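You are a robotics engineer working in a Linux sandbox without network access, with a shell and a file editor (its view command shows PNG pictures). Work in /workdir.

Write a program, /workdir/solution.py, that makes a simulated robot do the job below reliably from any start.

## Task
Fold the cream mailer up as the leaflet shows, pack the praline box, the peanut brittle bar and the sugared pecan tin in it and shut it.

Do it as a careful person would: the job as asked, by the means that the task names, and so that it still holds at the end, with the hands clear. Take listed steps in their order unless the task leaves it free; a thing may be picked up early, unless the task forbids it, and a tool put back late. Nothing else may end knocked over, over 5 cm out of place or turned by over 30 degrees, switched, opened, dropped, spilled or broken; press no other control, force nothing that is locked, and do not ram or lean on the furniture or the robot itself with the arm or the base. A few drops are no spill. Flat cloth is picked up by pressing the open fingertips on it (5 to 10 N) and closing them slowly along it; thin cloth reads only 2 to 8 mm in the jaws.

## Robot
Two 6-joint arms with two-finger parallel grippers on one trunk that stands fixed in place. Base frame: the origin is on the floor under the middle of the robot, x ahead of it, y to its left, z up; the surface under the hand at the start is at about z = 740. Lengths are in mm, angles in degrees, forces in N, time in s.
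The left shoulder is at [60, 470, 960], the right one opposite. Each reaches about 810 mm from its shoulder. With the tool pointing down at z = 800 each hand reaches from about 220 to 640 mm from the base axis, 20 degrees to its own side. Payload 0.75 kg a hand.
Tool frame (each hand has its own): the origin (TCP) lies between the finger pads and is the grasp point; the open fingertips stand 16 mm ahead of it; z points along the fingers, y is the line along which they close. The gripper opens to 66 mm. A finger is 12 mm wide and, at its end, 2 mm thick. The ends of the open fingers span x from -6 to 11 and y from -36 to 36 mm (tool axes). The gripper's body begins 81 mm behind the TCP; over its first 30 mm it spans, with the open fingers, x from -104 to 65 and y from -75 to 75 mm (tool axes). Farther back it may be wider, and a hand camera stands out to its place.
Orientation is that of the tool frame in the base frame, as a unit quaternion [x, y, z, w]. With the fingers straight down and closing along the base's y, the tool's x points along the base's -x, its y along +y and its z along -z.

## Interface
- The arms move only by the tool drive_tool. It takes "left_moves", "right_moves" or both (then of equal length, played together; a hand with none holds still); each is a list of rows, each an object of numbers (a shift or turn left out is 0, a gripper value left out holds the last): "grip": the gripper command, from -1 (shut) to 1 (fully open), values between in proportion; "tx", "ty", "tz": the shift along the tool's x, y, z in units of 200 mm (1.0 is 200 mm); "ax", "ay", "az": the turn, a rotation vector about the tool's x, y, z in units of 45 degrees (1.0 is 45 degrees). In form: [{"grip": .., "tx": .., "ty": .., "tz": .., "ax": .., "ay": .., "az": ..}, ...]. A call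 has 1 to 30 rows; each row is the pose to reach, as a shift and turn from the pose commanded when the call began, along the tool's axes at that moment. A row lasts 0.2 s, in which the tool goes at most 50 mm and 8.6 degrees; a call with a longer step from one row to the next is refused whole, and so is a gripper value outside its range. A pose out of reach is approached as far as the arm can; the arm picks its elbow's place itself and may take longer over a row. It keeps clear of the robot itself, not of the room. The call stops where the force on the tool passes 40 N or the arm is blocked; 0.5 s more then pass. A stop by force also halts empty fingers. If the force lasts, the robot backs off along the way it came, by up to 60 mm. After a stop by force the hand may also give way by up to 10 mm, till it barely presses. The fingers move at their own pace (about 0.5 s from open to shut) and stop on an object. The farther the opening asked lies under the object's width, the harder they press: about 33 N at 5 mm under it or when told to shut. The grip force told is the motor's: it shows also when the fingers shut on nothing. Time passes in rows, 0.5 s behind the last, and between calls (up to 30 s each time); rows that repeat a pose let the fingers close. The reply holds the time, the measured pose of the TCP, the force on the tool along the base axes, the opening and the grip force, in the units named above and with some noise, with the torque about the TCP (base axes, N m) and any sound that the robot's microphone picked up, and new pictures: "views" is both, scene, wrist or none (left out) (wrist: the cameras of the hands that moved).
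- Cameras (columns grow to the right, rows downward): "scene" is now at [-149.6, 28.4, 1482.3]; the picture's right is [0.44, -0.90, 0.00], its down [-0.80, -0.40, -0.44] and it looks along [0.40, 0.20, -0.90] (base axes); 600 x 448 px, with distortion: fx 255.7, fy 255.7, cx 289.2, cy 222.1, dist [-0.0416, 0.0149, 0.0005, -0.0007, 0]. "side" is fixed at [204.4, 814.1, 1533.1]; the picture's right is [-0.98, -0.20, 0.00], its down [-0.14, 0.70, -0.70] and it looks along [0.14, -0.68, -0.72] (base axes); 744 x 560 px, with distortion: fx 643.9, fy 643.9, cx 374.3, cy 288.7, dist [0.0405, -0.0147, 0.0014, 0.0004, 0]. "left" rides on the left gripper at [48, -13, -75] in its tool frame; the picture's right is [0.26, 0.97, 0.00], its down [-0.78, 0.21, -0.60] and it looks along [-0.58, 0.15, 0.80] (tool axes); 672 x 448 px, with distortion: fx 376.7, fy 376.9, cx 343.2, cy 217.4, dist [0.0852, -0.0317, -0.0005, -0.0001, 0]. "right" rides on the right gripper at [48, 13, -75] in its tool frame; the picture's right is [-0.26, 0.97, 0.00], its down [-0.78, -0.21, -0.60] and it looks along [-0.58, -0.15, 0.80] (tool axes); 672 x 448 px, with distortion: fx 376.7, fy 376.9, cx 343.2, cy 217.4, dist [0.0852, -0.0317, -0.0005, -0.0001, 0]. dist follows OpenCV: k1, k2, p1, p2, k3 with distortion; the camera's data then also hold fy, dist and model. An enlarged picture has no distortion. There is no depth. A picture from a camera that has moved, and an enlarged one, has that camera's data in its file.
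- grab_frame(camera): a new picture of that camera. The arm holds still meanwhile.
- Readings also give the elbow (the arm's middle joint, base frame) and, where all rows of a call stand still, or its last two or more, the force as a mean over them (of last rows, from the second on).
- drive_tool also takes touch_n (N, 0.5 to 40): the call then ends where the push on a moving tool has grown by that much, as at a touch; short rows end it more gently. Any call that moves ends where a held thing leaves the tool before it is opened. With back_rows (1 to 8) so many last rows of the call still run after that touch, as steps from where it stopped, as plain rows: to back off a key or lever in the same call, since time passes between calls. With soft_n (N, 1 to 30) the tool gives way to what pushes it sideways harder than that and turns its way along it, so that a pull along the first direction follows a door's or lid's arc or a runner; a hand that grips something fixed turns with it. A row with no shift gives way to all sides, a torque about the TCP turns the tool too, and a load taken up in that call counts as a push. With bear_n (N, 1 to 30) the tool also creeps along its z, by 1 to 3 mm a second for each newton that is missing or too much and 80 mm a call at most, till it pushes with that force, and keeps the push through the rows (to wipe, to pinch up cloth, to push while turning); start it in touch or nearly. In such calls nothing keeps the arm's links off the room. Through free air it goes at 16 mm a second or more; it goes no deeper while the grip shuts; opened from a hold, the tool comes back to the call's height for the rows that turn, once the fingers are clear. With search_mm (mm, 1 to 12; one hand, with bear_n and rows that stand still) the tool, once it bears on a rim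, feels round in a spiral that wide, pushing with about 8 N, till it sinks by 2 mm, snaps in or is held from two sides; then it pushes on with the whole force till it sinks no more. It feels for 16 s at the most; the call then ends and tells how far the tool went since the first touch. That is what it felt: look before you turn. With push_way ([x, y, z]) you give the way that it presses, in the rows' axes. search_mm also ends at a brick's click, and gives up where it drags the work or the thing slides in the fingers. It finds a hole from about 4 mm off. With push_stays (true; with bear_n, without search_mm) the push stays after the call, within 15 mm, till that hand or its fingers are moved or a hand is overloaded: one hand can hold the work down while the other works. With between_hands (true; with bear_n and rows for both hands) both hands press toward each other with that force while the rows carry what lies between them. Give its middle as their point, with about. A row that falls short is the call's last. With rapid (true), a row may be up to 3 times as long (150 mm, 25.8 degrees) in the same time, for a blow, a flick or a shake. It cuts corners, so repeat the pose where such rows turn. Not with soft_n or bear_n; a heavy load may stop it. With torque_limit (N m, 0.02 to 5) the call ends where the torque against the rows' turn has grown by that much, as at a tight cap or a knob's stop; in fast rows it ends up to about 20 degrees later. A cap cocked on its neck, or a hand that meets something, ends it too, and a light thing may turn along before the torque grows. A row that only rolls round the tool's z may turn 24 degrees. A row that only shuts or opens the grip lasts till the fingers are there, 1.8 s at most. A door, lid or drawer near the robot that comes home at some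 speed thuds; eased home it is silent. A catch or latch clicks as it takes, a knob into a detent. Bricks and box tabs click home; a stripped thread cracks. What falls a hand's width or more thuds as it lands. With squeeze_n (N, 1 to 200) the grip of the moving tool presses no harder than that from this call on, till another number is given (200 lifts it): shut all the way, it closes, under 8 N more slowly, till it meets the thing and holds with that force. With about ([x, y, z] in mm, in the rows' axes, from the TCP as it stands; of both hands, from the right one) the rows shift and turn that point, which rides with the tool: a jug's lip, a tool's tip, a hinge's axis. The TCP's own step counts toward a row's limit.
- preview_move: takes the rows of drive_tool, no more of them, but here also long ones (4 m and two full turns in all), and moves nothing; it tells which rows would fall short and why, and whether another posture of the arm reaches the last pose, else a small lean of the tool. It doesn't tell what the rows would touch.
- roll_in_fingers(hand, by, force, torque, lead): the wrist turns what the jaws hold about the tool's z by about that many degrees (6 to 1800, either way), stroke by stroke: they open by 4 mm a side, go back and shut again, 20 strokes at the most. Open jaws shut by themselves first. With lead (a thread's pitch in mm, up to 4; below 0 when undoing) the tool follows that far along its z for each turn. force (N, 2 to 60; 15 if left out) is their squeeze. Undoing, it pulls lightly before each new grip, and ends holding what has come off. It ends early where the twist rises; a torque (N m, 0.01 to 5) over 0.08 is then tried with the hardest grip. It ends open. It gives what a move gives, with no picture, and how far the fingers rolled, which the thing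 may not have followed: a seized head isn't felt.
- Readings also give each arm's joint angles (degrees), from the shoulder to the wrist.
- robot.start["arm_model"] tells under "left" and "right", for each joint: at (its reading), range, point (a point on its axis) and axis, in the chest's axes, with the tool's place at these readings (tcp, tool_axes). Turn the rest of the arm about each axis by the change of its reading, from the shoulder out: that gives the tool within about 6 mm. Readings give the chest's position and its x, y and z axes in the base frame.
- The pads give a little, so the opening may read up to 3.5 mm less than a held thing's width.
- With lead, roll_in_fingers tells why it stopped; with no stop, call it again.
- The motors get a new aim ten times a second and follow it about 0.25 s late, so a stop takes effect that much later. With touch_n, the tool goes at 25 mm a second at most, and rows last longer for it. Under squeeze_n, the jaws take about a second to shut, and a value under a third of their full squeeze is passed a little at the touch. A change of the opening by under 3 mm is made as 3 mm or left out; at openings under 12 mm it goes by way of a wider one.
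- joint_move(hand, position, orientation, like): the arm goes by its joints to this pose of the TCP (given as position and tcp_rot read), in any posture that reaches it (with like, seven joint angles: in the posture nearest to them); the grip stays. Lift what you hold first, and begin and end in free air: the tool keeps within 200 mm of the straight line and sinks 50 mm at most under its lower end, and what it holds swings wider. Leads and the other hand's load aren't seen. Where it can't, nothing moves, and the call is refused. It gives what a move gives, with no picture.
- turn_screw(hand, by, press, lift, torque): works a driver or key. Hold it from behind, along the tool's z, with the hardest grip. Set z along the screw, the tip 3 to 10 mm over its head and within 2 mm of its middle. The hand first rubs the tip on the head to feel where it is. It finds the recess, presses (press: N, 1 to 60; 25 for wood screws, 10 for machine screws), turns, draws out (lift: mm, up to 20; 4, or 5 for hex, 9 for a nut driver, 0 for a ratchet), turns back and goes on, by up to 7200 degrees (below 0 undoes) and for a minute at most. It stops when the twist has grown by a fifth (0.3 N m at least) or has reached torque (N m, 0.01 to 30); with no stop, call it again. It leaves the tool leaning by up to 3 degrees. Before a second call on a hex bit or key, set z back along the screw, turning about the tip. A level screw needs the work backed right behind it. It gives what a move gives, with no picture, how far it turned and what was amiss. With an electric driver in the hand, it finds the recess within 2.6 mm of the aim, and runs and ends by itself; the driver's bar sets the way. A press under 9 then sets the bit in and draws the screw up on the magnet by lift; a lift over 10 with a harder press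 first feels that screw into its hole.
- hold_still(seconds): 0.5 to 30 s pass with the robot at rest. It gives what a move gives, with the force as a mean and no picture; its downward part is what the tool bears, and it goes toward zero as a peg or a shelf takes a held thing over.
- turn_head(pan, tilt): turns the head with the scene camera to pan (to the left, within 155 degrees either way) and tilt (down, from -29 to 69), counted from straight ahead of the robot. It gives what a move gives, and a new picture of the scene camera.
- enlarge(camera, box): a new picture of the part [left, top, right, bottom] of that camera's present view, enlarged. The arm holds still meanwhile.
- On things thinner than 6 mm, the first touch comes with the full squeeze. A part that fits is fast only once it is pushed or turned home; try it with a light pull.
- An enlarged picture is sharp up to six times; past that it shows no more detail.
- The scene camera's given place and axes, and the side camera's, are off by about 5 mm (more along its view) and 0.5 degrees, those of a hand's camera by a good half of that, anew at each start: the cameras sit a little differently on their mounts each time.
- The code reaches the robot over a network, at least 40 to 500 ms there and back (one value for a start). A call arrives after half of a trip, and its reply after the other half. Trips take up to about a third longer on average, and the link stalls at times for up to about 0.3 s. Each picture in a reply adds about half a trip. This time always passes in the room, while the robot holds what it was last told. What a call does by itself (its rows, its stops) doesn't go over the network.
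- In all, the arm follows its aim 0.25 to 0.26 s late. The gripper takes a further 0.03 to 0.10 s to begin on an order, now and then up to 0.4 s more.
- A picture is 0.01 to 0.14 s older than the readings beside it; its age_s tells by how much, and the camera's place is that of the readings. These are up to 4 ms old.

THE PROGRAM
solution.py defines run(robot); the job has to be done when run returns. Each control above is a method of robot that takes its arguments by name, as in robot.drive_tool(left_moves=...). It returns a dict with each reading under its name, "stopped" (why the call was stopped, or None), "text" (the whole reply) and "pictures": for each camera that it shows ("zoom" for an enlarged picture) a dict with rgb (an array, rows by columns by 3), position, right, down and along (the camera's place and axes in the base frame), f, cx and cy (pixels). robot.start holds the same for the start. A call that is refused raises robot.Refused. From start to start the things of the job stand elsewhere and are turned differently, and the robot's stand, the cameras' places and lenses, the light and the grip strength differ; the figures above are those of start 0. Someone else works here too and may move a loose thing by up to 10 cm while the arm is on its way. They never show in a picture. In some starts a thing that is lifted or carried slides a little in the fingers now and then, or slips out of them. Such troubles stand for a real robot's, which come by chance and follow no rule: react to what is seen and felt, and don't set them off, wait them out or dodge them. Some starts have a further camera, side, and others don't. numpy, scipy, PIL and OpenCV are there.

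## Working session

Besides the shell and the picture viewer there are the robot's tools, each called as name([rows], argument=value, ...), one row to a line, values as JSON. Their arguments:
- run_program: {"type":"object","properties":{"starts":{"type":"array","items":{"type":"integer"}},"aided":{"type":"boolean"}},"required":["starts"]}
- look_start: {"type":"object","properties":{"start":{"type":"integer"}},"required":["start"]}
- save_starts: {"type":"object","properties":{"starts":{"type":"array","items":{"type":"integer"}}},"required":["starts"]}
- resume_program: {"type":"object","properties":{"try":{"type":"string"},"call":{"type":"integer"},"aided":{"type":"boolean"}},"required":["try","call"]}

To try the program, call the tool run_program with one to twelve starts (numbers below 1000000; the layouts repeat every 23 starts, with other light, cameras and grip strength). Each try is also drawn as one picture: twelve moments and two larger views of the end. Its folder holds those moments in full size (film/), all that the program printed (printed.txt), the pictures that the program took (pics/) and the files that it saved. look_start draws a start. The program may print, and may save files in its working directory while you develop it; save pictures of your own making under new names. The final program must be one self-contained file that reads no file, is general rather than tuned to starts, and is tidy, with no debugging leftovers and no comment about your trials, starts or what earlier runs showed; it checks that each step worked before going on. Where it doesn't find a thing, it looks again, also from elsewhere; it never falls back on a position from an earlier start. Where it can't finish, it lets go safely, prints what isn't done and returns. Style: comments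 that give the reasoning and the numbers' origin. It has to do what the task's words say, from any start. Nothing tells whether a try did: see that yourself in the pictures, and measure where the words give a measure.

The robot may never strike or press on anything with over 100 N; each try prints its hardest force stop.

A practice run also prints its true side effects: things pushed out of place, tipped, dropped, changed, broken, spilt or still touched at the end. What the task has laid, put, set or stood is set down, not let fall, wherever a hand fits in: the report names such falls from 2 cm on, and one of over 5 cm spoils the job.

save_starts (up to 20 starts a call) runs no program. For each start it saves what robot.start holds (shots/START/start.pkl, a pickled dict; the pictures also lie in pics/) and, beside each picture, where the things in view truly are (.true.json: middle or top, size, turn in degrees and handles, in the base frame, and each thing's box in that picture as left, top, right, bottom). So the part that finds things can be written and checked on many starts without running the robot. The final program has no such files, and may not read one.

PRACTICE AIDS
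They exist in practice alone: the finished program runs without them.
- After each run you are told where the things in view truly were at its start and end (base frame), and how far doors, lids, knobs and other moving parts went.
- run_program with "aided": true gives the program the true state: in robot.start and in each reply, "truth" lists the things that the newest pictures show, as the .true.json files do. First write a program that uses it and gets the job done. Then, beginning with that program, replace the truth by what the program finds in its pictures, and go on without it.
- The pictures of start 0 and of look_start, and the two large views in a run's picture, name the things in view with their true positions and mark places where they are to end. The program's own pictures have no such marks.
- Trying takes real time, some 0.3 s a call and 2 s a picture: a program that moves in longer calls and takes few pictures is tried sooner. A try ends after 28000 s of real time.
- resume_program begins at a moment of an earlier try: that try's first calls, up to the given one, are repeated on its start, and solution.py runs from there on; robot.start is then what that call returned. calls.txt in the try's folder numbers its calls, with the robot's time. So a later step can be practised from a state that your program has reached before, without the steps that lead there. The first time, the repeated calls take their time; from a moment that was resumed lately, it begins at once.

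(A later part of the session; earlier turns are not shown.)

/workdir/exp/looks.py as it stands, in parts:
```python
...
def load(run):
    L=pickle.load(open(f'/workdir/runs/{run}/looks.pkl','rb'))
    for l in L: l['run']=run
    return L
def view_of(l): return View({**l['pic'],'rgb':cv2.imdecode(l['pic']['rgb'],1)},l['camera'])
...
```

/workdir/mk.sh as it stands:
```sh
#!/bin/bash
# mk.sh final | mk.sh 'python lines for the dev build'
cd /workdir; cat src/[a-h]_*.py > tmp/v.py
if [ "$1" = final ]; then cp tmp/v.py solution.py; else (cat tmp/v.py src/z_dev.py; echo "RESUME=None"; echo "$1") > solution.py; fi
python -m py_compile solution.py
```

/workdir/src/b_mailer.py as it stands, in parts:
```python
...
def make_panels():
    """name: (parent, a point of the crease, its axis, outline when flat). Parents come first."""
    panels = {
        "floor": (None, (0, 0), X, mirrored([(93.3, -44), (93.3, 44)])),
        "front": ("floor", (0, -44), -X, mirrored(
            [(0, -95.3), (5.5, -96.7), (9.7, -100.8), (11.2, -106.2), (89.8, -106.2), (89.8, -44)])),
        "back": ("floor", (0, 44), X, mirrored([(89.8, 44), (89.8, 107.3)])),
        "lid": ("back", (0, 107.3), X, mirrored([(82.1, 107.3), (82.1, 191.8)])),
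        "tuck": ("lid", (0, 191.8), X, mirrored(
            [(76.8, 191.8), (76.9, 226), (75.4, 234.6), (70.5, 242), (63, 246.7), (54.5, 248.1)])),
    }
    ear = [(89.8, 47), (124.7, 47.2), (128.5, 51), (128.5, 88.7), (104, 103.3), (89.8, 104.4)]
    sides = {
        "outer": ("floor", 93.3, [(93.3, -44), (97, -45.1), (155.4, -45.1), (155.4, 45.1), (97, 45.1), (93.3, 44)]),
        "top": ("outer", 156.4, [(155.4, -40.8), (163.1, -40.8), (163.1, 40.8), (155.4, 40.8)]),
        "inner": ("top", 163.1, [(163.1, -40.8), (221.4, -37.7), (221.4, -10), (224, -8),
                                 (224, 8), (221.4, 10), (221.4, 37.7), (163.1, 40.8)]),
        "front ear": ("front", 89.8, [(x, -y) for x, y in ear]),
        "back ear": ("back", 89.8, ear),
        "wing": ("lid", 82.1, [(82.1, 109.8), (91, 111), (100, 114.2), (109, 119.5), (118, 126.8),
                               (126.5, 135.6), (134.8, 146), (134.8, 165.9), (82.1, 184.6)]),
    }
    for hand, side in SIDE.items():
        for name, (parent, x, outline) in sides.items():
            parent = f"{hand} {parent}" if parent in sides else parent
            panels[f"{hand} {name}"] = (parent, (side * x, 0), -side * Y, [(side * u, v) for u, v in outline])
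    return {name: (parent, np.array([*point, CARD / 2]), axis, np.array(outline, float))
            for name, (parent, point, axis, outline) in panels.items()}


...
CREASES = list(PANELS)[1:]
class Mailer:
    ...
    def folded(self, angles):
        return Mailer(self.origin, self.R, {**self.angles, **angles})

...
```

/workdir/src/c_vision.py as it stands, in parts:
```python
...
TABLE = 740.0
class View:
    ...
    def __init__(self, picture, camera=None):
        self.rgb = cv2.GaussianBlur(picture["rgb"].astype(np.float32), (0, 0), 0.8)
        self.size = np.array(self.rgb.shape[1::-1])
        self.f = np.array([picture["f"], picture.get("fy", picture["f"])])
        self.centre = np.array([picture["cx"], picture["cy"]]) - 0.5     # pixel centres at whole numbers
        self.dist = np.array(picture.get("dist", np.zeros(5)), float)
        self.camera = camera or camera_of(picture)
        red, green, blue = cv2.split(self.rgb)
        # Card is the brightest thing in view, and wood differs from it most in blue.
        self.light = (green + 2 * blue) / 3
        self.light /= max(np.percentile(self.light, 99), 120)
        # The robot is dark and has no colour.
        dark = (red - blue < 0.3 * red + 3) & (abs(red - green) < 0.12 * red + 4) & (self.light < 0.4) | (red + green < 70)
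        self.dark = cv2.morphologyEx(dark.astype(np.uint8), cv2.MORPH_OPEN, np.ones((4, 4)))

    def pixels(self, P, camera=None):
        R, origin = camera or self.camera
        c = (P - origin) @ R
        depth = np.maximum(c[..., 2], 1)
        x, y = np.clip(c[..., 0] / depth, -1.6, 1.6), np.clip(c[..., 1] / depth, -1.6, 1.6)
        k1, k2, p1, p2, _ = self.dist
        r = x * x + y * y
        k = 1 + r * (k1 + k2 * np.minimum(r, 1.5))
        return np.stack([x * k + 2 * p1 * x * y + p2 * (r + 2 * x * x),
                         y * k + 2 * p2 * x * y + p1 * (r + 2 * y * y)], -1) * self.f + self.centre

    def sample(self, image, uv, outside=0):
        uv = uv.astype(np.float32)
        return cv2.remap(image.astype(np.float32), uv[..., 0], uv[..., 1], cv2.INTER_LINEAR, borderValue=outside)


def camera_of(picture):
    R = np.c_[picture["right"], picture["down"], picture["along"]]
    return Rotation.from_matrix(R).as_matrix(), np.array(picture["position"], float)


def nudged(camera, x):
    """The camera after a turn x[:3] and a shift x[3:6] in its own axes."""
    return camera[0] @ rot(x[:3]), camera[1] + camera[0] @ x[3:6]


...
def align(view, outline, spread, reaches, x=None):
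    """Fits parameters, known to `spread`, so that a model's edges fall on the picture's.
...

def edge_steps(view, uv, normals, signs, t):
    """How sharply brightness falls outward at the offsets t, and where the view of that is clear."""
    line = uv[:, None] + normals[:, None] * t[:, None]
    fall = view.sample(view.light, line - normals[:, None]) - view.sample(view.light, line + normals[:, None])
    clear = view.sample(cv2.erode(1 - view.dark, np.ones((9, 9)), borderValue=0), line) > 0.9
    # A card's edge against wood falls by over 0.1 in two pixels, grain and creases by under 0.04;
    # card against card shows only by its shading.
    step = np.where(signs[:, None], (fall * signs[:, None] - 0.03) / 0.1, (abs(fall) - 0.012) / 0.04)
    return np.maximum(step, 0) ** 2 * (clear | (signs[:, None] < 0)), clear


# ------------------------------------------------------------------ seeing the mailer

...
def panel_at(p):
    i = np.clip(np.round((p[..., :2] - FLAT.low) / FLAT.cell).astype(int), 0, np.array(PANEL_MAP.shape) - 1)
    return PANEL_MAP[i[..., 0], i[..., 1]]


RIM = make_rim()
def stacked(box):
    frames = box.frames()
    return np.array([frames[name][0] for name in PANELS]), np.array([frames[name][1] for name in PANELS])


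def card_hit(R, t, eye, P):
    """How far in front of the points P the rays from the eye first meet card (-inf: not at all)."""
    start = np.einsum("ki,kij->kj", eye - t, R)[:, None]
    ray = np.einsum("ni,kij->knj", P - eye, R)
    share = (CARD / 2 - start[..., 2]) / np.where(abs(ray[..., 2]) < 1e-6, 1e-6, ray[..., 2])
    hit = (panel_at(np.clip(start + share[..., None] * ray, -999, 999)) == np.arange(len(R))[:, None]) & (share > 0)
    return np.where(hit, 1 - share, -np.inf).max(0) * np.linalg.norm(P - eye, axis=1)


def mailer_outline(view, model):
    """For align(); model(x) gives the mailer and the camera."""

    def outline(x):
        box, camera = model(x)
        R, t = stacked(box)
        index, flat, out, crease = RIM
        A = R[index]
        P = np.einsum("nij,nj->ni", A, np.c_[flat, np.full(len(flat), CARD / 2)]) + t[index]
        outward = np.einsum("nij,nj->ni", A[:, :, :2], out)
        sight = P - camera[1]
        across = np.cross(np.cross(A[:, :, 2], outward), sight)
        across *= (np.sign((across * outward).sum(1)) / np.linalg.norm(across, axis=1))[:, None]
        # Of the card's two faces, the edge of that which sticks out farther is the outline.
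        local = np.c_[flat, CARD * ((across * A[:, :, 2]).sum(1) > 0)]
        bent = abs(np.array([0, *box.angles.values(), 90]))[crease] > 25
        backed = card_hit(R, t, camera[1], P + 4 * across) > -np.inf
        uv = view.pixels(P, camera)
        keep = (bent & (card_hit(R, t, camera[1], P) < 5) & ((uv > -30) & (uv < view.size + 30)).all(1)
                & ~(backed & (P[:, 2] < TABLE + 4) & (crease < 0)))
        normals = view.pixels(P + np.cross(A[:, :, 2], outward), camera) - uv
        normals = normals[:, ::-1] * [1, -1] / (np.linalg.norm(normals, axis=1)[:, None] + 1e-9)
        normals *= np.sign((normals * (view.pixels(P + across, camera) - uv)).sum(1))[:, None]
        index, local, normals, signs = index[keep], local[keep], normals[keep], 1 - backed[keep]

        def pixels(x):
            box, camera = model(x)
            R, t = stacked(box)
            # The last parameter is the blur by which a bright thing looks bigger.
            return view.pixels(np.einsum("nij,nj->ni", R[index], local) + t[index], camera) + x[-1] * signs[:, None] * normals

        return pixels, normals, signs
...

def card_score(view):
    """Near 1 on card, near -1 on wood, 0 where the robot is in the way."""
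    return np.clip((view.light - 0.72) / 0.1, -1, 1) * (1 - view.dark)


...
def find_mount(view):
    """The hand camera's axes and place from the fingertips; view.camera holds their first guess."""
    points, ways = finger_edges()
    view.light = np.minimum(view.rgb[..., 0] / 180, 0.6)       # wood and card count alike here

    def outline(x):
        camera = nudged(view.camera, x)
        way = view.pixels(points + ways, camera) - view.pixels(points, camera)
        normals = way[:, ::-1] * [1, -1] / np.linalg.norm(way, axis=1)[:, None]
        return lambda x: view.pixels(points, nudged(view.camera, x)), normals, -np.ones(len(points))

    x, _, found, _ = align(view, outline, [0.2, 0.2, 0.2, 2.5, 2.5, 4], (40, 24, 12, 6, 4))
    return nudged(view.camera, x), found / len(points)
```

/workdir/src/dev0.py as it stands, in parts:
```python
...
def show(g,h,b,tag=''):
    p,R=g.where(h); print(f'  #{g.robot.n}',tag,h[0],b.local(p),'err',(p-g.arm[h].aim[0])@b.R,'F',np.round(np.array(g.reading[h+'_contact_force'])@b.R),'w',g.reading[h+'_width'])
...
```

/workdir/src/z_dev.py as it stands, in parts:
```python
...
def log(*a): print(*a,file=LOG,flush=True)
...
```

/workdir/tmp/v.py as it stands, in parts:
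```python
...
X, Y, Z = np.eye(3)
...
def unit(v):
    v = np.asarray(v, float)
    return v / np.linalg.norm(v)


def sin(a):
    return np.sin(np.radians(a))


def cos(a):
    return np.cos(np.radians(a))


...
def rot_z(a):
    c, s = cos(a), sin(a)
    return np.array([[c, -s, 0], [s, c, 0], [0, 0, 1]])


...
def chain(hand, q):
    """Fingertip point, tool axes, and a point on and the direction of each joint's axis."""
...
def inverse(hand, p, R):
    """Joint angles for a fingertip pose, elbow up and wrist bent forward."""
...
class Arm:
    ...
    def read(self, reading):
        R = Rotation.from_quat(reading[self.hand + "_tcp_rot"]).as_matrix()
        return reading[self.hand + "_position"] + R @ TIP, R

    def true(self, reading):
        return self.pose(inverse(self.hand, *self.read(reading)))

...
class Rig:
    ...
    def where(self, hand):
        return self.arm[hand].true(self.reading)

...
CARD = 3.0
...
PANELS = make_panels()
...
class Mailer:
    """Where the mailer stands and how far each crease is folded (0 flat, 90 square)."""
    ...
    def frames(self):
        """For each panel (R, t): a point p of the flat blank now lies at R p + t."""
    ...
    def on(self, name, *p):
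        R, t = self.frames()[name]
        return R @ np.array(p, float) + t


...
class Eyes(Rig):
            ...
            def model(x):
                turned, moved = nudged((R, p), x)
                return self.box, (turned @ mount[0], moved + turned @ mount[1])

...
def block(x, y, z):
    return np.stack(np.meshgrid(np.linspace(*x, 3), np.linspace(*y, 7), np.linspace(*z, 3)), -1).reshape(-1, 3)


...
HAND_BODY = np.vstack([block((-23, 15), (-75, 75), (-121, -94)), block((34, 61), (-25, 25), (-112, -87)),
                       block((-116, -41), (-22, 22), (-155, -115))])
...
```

View /workdir/tmp/a.png

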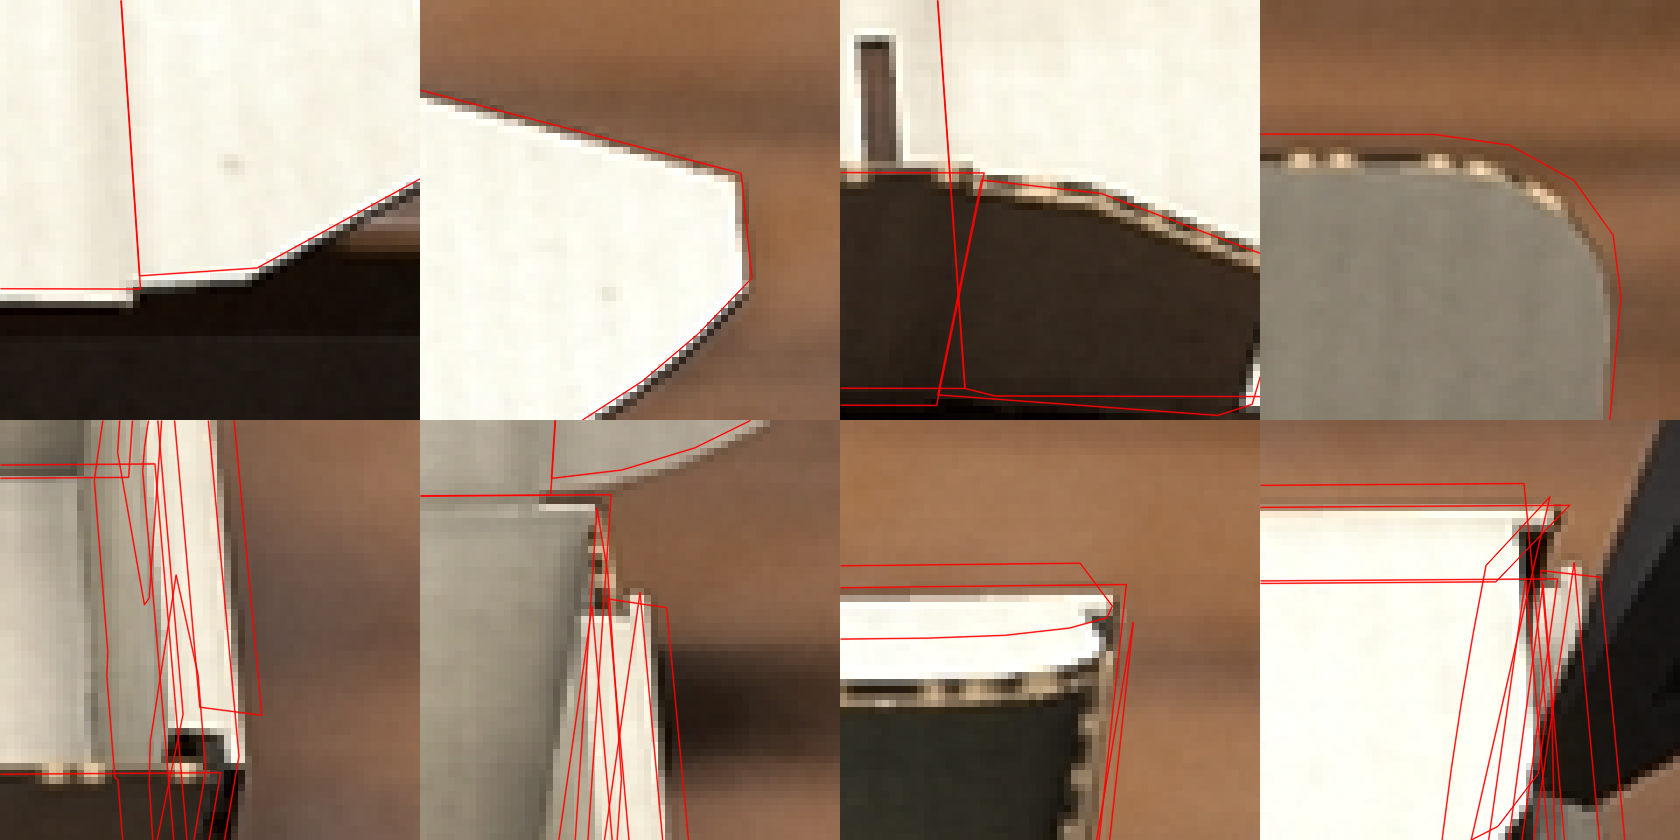

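```bash
cd /workdir; cp -r src old/src_061; python - <<'E'
import re
s=open('src/c_vision.py').read()
a=s.index('        red, green, blue = cv2.split(self.rgb)'); b=s.index('    def pixels(self, P, camera=None):')
s=s[:a]+'''        red, green, blue = cv2.split(self.rgb)
        # Card is the brightest thing in view, and wood differs from it most in blue.
        self.light = (green + 2 * blue) / 3
        self.light /= max(np.percentile(self.light, 99), 120)
        # Shaded card differs from wood in redness only. One unit is a clear edge in either.
        self.tones = np.dstack([np.log(self.light + 0.1) / 0.15, (red - green) / (red + green + 20) / 0.05])
        # The robot is dark and has no colour.
        dark = (red - blue < 0.3 * red + 3) & (abs(red - green) < 0.12 * red + 4) & (self.light < 0.4) | (red + green < 70)
        self.dark = cv2.morphologyEx(dark.astype(np.uint8), cv2.MORPH_OPEN, np.ones((4, 4)))
        self.ignore(self.dark)

    def ignore(self, mask):
        self.clear = np.float32(cv2.erode(1 - mask, np.ones((7, 7)), borderValue=0))

    def covered(self, *bodies):
        """The mask of convex bodies, each given by points."""
        mask = np.zeros_like(self.dark)
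        for points in bodies:
            cv2.fillConvexPoly(mask, cv2.convexHull(np.int32(self.pixels(points))), 1)
        return mask

'''+s[b:]
s=s.replace('''        return cv2.remap(image.astype(np.float32), uv[..., 0], uv[..., 1], cv2.INTER_LINEAR, borderValue=outside)''','''        return cv2.remap(np.asarray(image, np.float32), uv[..., 0], uv[..., 1], cv2.INTER_LINEAR)''').replace('def sample(self, image, uv, outside=0):','def sample(self, image, uv):')
a=s.index('def edge_steps('); b=s.index('# ------------------------------------------------------------------ seeing the mailer')
s=s[:a]+'''def edge_steps(view, uv, normals, signs, t):
    """How sharp a step there is at the offsets t from each point, and where the view is clear."""
    line = uv[:, None] + normals[:, None] * t[:, None]
    inner, outer = line - normals[:, None], line + normals[:, None]
    # A bright card's edge falls by over 0.1 in two pixels, wood grain and creases by under 0.04.
    signed = ((view.sample(view.light, inner) - view.sample(view.light, outer)) * signs[:, None] - 0.03) / 0.1
    either = np.linalg.norm(view.sample(view.tones, inner) - view.sample(view.tones, outer), axis=2) - 0.4
    clear = view.sample(view.clear, line) > 0.9
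    return np.maximum(np.where(signs[:, None], signed, either), 0) ** 2 * clear, clear


'''+s[b:]
a=s.index('def card_hit('); b=s.index('def card_score(')
s=s[:a]+'''def card_hit(R, t, eye, P):
    """How far in front of the points P the rays from the eye first meet card (-inf: never), and which."""
    start = np.einsum("ki,kij->kj", eye - t, R)[:, None]
    ray = (P - eye) @ R
    share = (CARD / 2 - start[..., 2]) / np.where(abs(ray[..., 2]) < 1e-6, 1e-6, ray[..., 2])
    hit = (panel_at(np.clip(start + share[..., None] * ray, -999, 999)) == np.arange(len(R))[:, None]) & (share > 0)
    ahead = np.where(hit, 1 - share, -np.inf)
    return ahead.max(0) * np.linalg.norm(P - eye, axis=1), ahead.argmax(0)


def visible_rim(view, box, camera):
    """Points on the edges of the faces that a camera sees.

    Gives their panels, their places on the flat blank, their outward normals in the picture
    and the sign of their step in brightness.
    """
    (R, t), eye = stacked(box), camera[1]
    upper = ((eye - t) * R[:, :, 2]).sum(1) > CARD / 2
    # The light comes from above. Wood and the card's cut edges are 0.4 as bright as level card.
    shade = np.interp(np.where(upper, 1, -1) * R[:, 2, 2], (-0.1, 0.05, 0.4, 0.8), (0.2, 0.5, 0.75, 1))
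    open_rim = abs(np.array([0, *box.angles.values(), 90]))[RIM[3]] > 25
    index, flat, out, crease = (part[open_rim] for part in RIM)
    A, local = R[index], np.c_[flat, CARD * upper[index]]
    P = np.einsum("nij,nj->ni", A, local) + t[index]
    outward = np.einsum("nij,nj->ni", A[:, :, :2], out)
    along = np.cross(A[:, :, 2], outward)
    across = np.cross(along, P - eye)
    across *= (np.sign((across * outward).sum(1)) / np.linalg.norm(across, axis=1))[:, None]
    uv = view.pixels(P, camera)
    normals = (view.pixels(P + along, camera) - uv)[:, ::-1] * [1, -1]
    normals *= (np.sign((normals * (view.pixels(P + across, camera) - uv)).sum(1)) / (np.linalg.norm(normals, axis=1) + 1e-9))[:, None]
    gap, behind = card_hit(R, t, eye, P + 4 * across)
    backed, cut = gap > -np.inf, (crease < 0) & ((outward * (eye - P)).sum(1) > 0.5 * np.linalg.norm(eye - P, axis=1))
    contrast = np.log(shade[index] / np.where(backed & ~cut, shade[behind], 0.4))
    keep = ((card_hit(R, t, eye, P)[0] < 3) & ((uv > -30) & (uv < view.size + 30)).all(1)
            & (cut & (P[:, 2] > TABLE + 8) | ~backed | (abs(contrast) > 0.2))
            & ((P[:, 2] > TABLE + 8) | (shade[index] > 0.7)))     # a wall's foot is lost in its shadow
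    signs = np.sign(contrast) * (abs(contrast) > 0.45) * (shade[index] > 0.7)
    return index[keep], local[keep], normals[keep], signs[keep]


def placed(box, index, local):
    R, t = stacked(box)
    return np.einsum("nij,nj->ni", R[index], local) + t[index]


def mailer_outline(view, model):
    """For align(); model(x) gives the mailer and the camera."""

    def outline(x):
        index, local, normals, signs = visible_rim(view, *model(x))

        def pixels(x):
            box, camera = model(x)
            # The last parameter is the blur by which a bright thing looks bigger.
            return view.pixels(placed(box, index, local), camera) + x[-1] * signs[:, None] * normals

        return pixels, normals, signs

    return outline


'''+s[b:]
s=s.replace('''    view.light = np.minimum(view.rgb[..., 0] / 180, 0.6)       # wood and card count alike here
''','''    view.light = np.minimum(view.rgb[..., 0] / 180, 0.6)       # wood and card count alike here
    view.ignore(0 * view.dark)
''')
open('src/c_vision.py','w').write(s)
E
./mk.sh final
cat > exp/cam.py <<'E'
import sys; sys.path.insert(0,'exp')
from looks import *
def robot_mask(v,l):
    bodies=[]
    for h,(p,R,w) in l['hands'].items():
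        _,_,J,_=chain(h,inverse(h,p,R)); ball=block((-1,1),(-1,1),(-1,1))
        bodies+=[np.vstack([HAND_BODY@R.T+p,J[3]+40*ball,block((-8,8),(-40,40),(-5,3))@R.T+p]),np.vstack([J[3]+45*ball,J[2]+50*ball])]
    return cv2.dilate(v.covered(*bodies),np.ones((15,15)))&v.dark
def raw_truth(run):
    st=pickle.load(open(f'runs/{run}/states.pkl','rb')); return pickle.loads(st[max(st)])[0]['G']
if __name__=='__main__':
  for run in ('061_start13','061_start8','060_start4','061_start22'):
    L=load(run); G=raw_truth(run); print(run)
    for i in (0,8,9,20,25,29,39):
        if i>=len(L) or run=='060_start4' and i>0: continue
        l=L[i]; v=view_of(l); v.ignore(robot_mask(v,l)); cam=camera_of(l['pic']); o,R,A=l['true']; b=Mailer(G[0].T@(o-G[1]),G[0].T@R,A)
        x,C,f,s=align(v,mailer_outline(v,lambda x:(b,nudged(cam,x))),[.5,.5,.5,4,4,7,.3],(24,12,6,4,3,3))
        print(i,np.round(x[:3],2).tolist(),x[3:6],round(x[6],2),round(f),s,'pos',nudged(cam,x)[1]-cam[1],'calibrated',G[0].T@(l['camera'][1]-G[1])-cam[1])
E
python exp/cam.py
```

```text
061_start13
0 [0.34, 0.24, 0.2] [ 0.2  7.6 12.7] 0.1 235 238 pos [  1.   -0.2 -14.8] calibrated [ -1.8   0.4 -17.5]
8 [0.6, 0.21, 0.19] [ 0.6 11.4 10.1] 0.14 243 288 pos [ -3.5  -0.6 -14.8] calibrated [ -1.8   0.4 -17.5]
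9 [0.57, 0.23, 0.19] [ 0.4 11.1 10.1] 0.15 243 288 pos [ -3.2  -0.4 -14.6] calibrated [ -1.8   0.4 -17.5]
20 [0.88, 0.24, 0.04] [ 0.7 15.7  8.9] 0.57 296 352 pos [ -7.7  -0.7 -16.3] calibrated [ -1.8   0.4 -17.5]
25 [0.8, 0.23, 0.29] [ 0.4 14.4  9. ] 0.21 282 344 pos [ -6.6  -0.4 -15.7] calibrated [ -1.8   0.4 -17.5]
29 [0.41, 0.23, 0.13] [0.6 8.8 5.7] 0.51 301 370 pos [-3.9 -0.6 -9.7] calibrated [ -1.8   0.4 -17.5]
39 [0.32, 0.21, 0.35] [ 1.2  7.2 -0.8] 0.47 249 340 pos [-6.3 -1.2 -3.5] calibrated [ -1.8   0.4 -17.5]
061_start8
0 [0.78, -0.29, -0.69] [1.3 7.3 2.9] 0.18 235 238 pos [-4.3 -1.3 -6.6] calibrated [-7.  -3.3 -8.4]
8 [1.21, -0.18, -0.62] [-0.3 13.7  1.6] 0.26 244 290 pos [-10.3   0.3  -9.1] calibrated [-7.  -3.3 -8.4]
9 [1.29, -0.2, -0.63] [ 0.1 14.9  1.6] 0.3 245 290 pos [-11.3  -0.1  -9.9] calibrated [-7.  -3.3 -8.4]
20 [1.11, -0.22, -0.71] [ 0.8 12.   0.4] 0.45 274 349 pos [-9.6 -0.8 -7.2] calibrated [-7.  -3.3 -8.4]
25 [1.19, -0.06, -0.52] [-2.4 13.2 -0.4] -0.33 261 344 pos [-11.    2.4  -7.3] calibrated [-7.  -3.3 -8.4]
29 [0.59, -0.06, -0.78] [-2.   4.2 -3. ] 0.42 284 368 pos [-5.1  2.   0.1] calibrated [-7.  -3.3 -8.4]
39 [0.46, -0.12, -0.39] [ -0.5   2.4 -10.7] 0.4 262 350 pos [-8.1  0.5  7.4] calibrated [-7.  -3.3 -8.4]
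060_start4
0 [0.5, 0.32, -0.19] [ 0.3  9.2 -0.8] 0.09 236 238 pos [-8.  -0.3 -4.7] calibrated [-10.9   0.8  -7.6]
061_start22
0 [-0.05, -0.03, -0.07] [2.2 6.6 4.5] 0.18 235 238 pos [-2.9 -2.2 -7.5] calibrated [-5.   1.  -8.9]
```

```bash
cd /workdir; python - <<'E'
import sys; sys.path.insert(0,'exp')
from looks import *
from cam import raw_truth
L=load('061_start13'); G=raw_truth('061_start13')
for i in (0,39):
    l=L[i]; T=l['truth']; m=[t for t in T if t['name']=='cream mailer'][0]; print({k:v for k,v in m.items() if k!='box'})
    R=rot_z(m['yaw'])
    for t in T:
        if 'now' in t and 'left' not in t['name']: print('  ',t['name'][13:],t['now'],(np.array(t['pivot'])-m['centre'])@R,{k:v for k,v in t.items() if k in('size','handle')}, 'centre' in t and (np.array(t['centre'])-m['centre'])@R)
print({k:v for k,v in l['pic'].items() if k!='rgb'})
E
```

```text
{'name': 'cream mailer', 'centre': [369.0, -2.0, 742.0], 'size': [186.0, 88.0, 3.0], 'yaw': -90.0, 'tilt': 0, 'foot_top_z': [740.0, 743.0]}
   right inner wall -0.0 [163.  -2.   0.] {} [193.  -2.   0.]
   right wall top 0.1 [156.  -2.  -1.] {} [159.  -2.   0.]
   right outer wall -0.0 [93. -1.  0.] {} [125.  -1.  -1.]
   right front ear 0.0 [ 89. -77.   0.] {} [108. -75.   0.]
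{'name': 'cream mailer', 'centre': [374.0, -2.0, 741.0], 'size': [186.0, 88.0, 3.0], 'yaw': -89.0, 'tilt': 0, 'foot_top_z': [740.0, 743.0]}
   right wall top 77.4 [94.  -0.6 64. ] {} [90.  -0.6 64. ]
   right lid wing 102.0 [ 82.8  47.6 104. ] {} [ 77.5  25.7 106. ]
   right front ear 89.3 [ 89.2 -45.6  33. ] {} [ 89.5 -26.6  31. ]
   right outer wall 89.7 [93.  -0.6  0. ] {} [93.  -0.6 32. ]
{'position': array([-132.8,   -0.1, 1492.7]), 'right': array([-0., -1.,  0.]), 'down': array([-0.8,  0. , -0.6]), 'along': array([ 0.6, -0. , -0.8]), 'f': 982.6, 'cx': 304.4, 'cy': 293.1, 'age_s': 0.017}
```

```bash
cd /workdir; cat > exp/geo.py <<'E'
import sys,glob,json; sys.path.insert(0,'exp')
from looks import *
from collections import defaultdict
def myname(n): return n[13:].replace('lid wing','wing').replace('wall top','top').replace(' wall','').replace(' flap','')
D=defaultdict(list); S=defaultdict(list); Z=defaultdict(list)
TT=[l['truth'] for r in glob.glob('runs/06*_start*/looks.pkl') for l in load(r.split('/')[1])]+[json.load(open(f))['things'] for f in glob.glob('shots/*/pics/*.true.json')]
seen=set()
for T in TT:
    P={myname(t['name']):t for t in T if 'now' in t}
    for n,t in P.items():
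        key=(n,*t['pivot'],*t['centre'])
        if key in seen: continue
        seen.add(key); k=n.replace('left ','').replace('right ','')
        d=np.array(t['centre'])-t['pivot']; a=unit(t['axis']); D[k].append((np.linalg.norm(d-a*(d@a)),abs(d@a))); S[k].append(t.get('size'))
        par=PANELS[n][0]
        if par in P and abs(unit(P[par]['axis'])@a)>.99: e=np.array(t['pivot'])-P[par]['pivot']; Z[k].append(np.linalg.norm(e-a*(e@a)))
for k in D: print(k,len(D[k]),np.round(np.mean(D[k],0),2).tolist(),S[k][0],'from parent hinge',Z[k] and (round(np.mean(Z[k]),2),len(Z[k])))
print([t for t in TT[3] if 'tuck' in t['name']])
E
python exp/geo.py
```

```text
inner 144 [30.68, 0.25] None from parent hinge (np.float64(6.78), 140)
top 181 [3.51, 0.13] None from parent hinge (np.float64(63.08), 157)
outer 184 [31.73, 0.26] None from parent hinge []
front ear 209 [19.03, 2.54] None from parent hinge []
back 100 [31.68, 0.26] None from parent hinge []
back ear 171 [19.08, 2.4] None from parent hinge []
lid 99 [42.52, 0.28] None from parent hinge (np.float64(62.83), 99)
wing 135 [22.61, 0.72] None from parent hinge []
tuck 37 [28.07, 0.34] None from parent hinge (np.float64(84.62), 37)
front 100 [31.47, 0.2] None from parent hinge []
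[]
```

```bash
cd /workdir; cat > exp/bundle.py <<'E'
import sys,glob; sys.path.insert(0,'exp')
from looks import *
from cam import *
from collections import defaultdict
names=list(PANELS); kinds=[n.replace('left ','').replace('right ','') for n in names]
def measure(v,b,cam,reach=4):
    idx,loc,nm,sg=visible_rim(v,b,cam); uv=v.pixels(placed(b,idx,loc),cam); t=np.arange(-reach,reach+.1,.25)
    st,cl=edge_steps(v,uv,nm,sg,t); st=st**2; ok=(st.max(1)>.3)&cl.all(1)&(abs(t[st.argmax(1)])<reach-.5)
    pk=t[st.argmax(1)]; st=st*(abs(t-pk[:,None])<1.3); off=(st@t)/(st.sum(1)+1e-9)
    return idx[ok],loc[ok],nm[ok],sg[ok],(uv+nm*off[:,None])[ok]
RES=defaultdict(list)
for run in sys.argv[1:]:
    L=load(run); G=raw_truth(run); data=[]
    for l in L[:44:2]:
        v=view_of(l); m=robot_mask(v,l); o,R,A=l['true']; b=Mailer(G[0].T@(o-G[1]),G[0].T@R,A)
        if l['packed']: m|=v.covered(block((-55,55),(-25,40),(3,52))@b.R.T+b.origin)
        v.ignore(m); data.append((v,b,camera_of(l['pic'])))
    v,b,cam=data[4 if len(data)>4 else 0]; x=align(v,mailer_outline(v,lambda x:(b,nudged(cam,x))),[.5,.5,.5,4,4,7,.3],(24,12,6,4,3,3))[0]
    for it in range(3):
        M=[measure(v,b,nudged(cam,x)) for v,b,cam in data]; P=[placed(b,m[0],m[1]) for (v,b,c),m in zip(data,M)]
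        r=lambda x:[((m[4]-v.pixels(p,nudged(cam,x)))*m[2]).sum(1)-x[6]*m[3] for (v,b,cam),m,p in zip(data,M,P)]
        x=least_squares(lambda x:np.concatenate(r(x)),x,loss='soft_l1',f_scale=.5).x
    print(run,np.round(x,2).tolist(),'rms',np.median(abs(np.concatenate(r(x)))))
    for (v,b,cam),m,e in zip(data,M,r(x)):
        F=b.frames()
        for i,loc,n,s,ee in zip(m[0],m[1],m[2],m[3],e):
            d='up' if n[1]<-.7 else 'down' if n[1]>.7 else 'out' if n[0]*(b.local(b.on(names[i],*loc))[0])>0 else 'in'
            RES[(kinds[i],int(round(np.degrees(np.arccos(np.clip(F[names[i]][0][2,2],-1,1)))/30)*30),d,int(s))].append(ee)
print('; '.join(f'{k[0]}{k[1]} {k[2]} {k[3]}: {np.median(v):.1f}±{np.std(v):.1f}({len(v)})' for k,v in sorted(RES.items()) if len(v)>50))
E
python exp/bundle.py 061_start13 061_start8
```

```text
061_start13 [0.14, 0.28, 0.18, -0.33, 4.26, 8.46, 0.36] rms 0.7135441357286532
061_start8 [0.64, -0.38, -0.68, 2.97, 4.55, -0.91, 0.5] rms 0.8404126913888245
back60 down 0: -0.9±0.2(79); back ear90 in 0: -0.7±1.4(127); back ear90 out 0: 0.9±1.9(199); floor0 up 0: -0.7±0.2(423); floor0 up 1: -1.3±0.2(121); front0 down 1: -0.1±0.2(104); front30 down 1: 0.7±0.5(108); front90 out 0: -0.2±0.5(84); front90 up 0: 2.2±0.8(543); front ear90 out 0: 1.7±1.5(236); inner0 down 1: -0.1±0.2(266); inner0 out 1: 1.0±0.8(338); inner0 up 1: 0.4±0.2(196); inner30 up 1: 0.1±0.5(68); inner90 in 0: -0.0±1.4(147); inner90 out 0: -0.3±0.5(383); outer0 down 1: -0.4±0.3(215); outer0 up 1: 0.1±0.6(161); outer90 out 0: 2.5±0.7(646); top180 in 0: 2.4±0.4(54); top180 in 1: 1.9±0.4(263); top180 out 1: -1.5±0.3(327); tuck0 out 1: 0.0±0.1(52); tuck0 up 1: 0.1±0.2(84); tuck30 up 1: -0.7±0.2(68); tuck60 out 0: 0.5±0.5(166); tuck60 out 1: -0.1±0.8(103); tuck60 up 0: -0.2±0.8(287); tuck60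 up 1: -0.9±0.6(130); tuck90 out 0: 0.3±0.5(53); tuck90 up 0: 0.7±0.8(75); tuck150 down 1: 1.7±0.2(152); tuck150 out 1: -0.8±1.3(57); tuck150 up 1: -2.0±0.4(164); wing0 down 1: -0.3±0.2(56); wing0 up 1: 0.2±0.1(64); wing60 down 0: 0.8±0.3(142); wing60 down 1: 0.2±0.2(96); wing60 out 0: 0.7±0.3(58); wing60 out 1: 0.3±0.2(78); wing60 up 0: 0.6±0.5(232); wing60 up 1: -0.3±0.3(128); wing90 down 0: 0.6±0.5(77); wing90 up 0: 2.0±1.1(93)
```

```bash
cd /workdir; python - <<'E'
s=open('src/b_mailer.py').read()
s=s.replace('(221.4,','(222.1,').replace('(224, -8)','(224.5, -8)').replace('(224, 8)','(224.5, 8)').replace('107.3','107').replace('191.8','191.6')
open('src/b_mailer.py','w').write(s)
s=open('src/c_vision.py').read()
s=s.replace('''    backed, cut = gap > -np.inf, (crease < 0) & ((outward * (eye - P)).sum(1) > 0.5 * np.linalg.norm(eye - P, axis=1))
    contrast = np.log(shade[index] / np.where(backed & ~cut, shade[behind], 0.4))
    keep = ((card_hit(R, t, eye, P)[0] < 3) & ((uv > -30) & (uv < view.size + 30)).all(1)
            & (cut & (P[:, 2] > TABLE + 8) | ~backed | (abs(contrast) > 0.2))
            & ((P[:, 2] > TABLE + 8) | (shade[index] > 0.7)))     # a wall's foot is lost in its shadow
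    signs = np.sign(contrast) * (abs(contrast) > 0.45) * (shade[index] > 0.7)
    return index[keep], local[keep], normals[keep], signs[keep]
''','''    backed, bright, raised = gap > -np.inf, shade[index] > 0.7, P[:, 2] > TABLE + 8
    cut = (crease < 0) & raised & ((outward * (eye - P)).sum(1) > 0)
    # Beside a cut edge that shows, the clearer step is on the side of the brighter card.
    local[cut & ~bright, 2] = CARD - local[cut & ~bright, 2]
    contrast = np.log(shade[index] / np.where(backed & ~(cut & bright), shade[behind], 0.4))
    keep = ((card_hit(R, t, eye, P)[0] < 3) & ((uv > -30) & (uv < view.size + 30)).all(1)
            & (cut | ~backed | (abs(contrast) > 0.2)) & (raised | bright))      # a wall's foot is lost in its shadow
    signs = np.sign(contrast) * (abs(contrast) > 0.45) * bright
    return index[keep], local[keep], normals[keep], signs[keep]
''')
s=s.replace('''def card_score(view):''','''def evidence(view, box):
    """The edges of this mailer that the picture shows, and those that it should show."""
    index, local, normals, signs = visible_rim(view, box, view.camera)
    uv = view.pixels(placed(box, index, local))
    steps, clear = edge_steps(view, uv, normals, signs, np.arange(-3, 3.1))
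    # Points that fall together in the picture count once.
    weight = clear.all(1) / np.exp(-(abs(uv[:, None] - uv) ** 2).sum(2) / 32).sum(1)
    return np.array([weight @ np.minimum(steps.max(1), 1), weight.sum()])


def rating(view, box):
    # About 0.9 of the true edges are found, and 0.2 of false ones.
    return evidence(view, box) @ [1, -0.55]


def search_place(view, box, reach, step):
    """The mailer, shifted by up to `reach` and turned to where its edges fit the picture best."""
    index, local, normals, _ = visible_rim(view, box, view.camera)
    points, facing = (placed(box, index, local) - box.origin)[::2], np.degrees(np.arctan2(normals[::2, 1], normals[::2, 0]))
    slopes = [cv2.Sobel(view.tones, -1, *order) / 4 for order in ((1, 0), (0, 1))]
    maps = []
    for a in range(0, 180, 15):
        edges = np.clip(np.linalg.norm(cos(a) * slopes[0] + sin(a) * slopes[1], axis=2) - 0.4
                        - np.linalg.norm(cos(a) * slopes[1] - sin(a) * slopes[0], axis=2), 0, 1) * view.clear
        maps.append(cv2.blur(cv2.dilate(edges, np.ones((3, 3))), (step, step)) + 0.4 * (1 - view.clear))
    maps = np.array(maps)
    shifts = np.array([(x, y, 0) for x in range(-reach, reach + 1, step) for y in range(-reach, reach + 1, step)])
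    best = (-np.inf,)
    for turn in np.arange(-reach, reach + 1, step * 1.5) / 3:
        uv = np.clip(view.pixels(box.origin + shifts[:, None] + points @ rot_z(turn).T).round(), 0, view.size - 1).astype(int)
        fit = maps[np.round((facing - turn) / 15).astype(int) % 12, uv[..., 1], uv[..., 0]].mean(1)
        if fit.max() > best[0]:
            best = (fit.max(), shifts[fit.argmax()], turn)
    return Mailer(box.origin + best[1], rot_z(best[2]) @ box.R, box.angles, box.tilt)


def search_angles(view, before, expected):
    """Tries the whole way from how the mailer was to how it should be, then each crease by itself."""
    between = lambda u: before.folded({name: before.angles[name] + u * (a - before.angles[name]) for name, a in expected.items()})
    # On equal evidence the expected angle is the likelier.
    rate = lambda box: rating(view, box) - sum(min(abs(box.angles[name] - a) / 30, 1) for name, a in expected.items())
    box = max(map(between, np.linspace(0, 1.25, 11)), key=rate)
    for name in expected:
        box = max([box] + [box.folded({name: a}) for a in range(-8, 146, 4)], key=rate)
    return box


def refine(view, box, spreads, reaches):
    """Fits the place and the creases' angles, which are known to `spreads`."""
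    names = [name for name in CREASES if spreads.get(name)]

    def model(x):
        angles = {name: box.angles[name] + change for name, change in zip(names, x[4:])}
        return Mailer(box.origin + [x[0], x[1], 0], rot_z(x[2]) @ box.R, {**box.angles, **angles}, box.tilt), view.camera

    return model(align(view, mailer_outline(view, model), [5, 5, 2, 1, *map(spreads.get, names), 0.3], reaches)[0])[0]


def card_score(view):''')
open('src/c_vision.py','w').write(s)
E
grep -n "tilt" src/[a-h]_*.py | grep -v "^src/c_vision"
```

```text
src/d_eyes.py:23:        self.tilt = 0           # how far the floor is in fact raised about the back crease
src/d_eyes.py:33:        self.scene = View(self.call("turn_head", pan=0, tilt=55)["pictures"]["scene"])
src/f_fold.py:71:        self.enter(hand, self.way(arc(self.tilt + 12), axes(leaning(s, 46, 0), Y, s * X), 66), 120)
src/f_fold.py:72:        self.move(hand, *[self.way(arc(a), step=8) for a in np.linspace(max(self.tilt, 6), 6, 5)])
src/f_fold.py:74:        self.tilt = 0
src/f_fold.py:81:            self.enter(hand, self.way([s * 20, 23 + self.tilt / 4, 12 + self.tilt / 3], R, 0), 130)
src/f_fold.py:84:        self.tilt = 0
src/f_fold.py:165:        self.tilt = 38
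```

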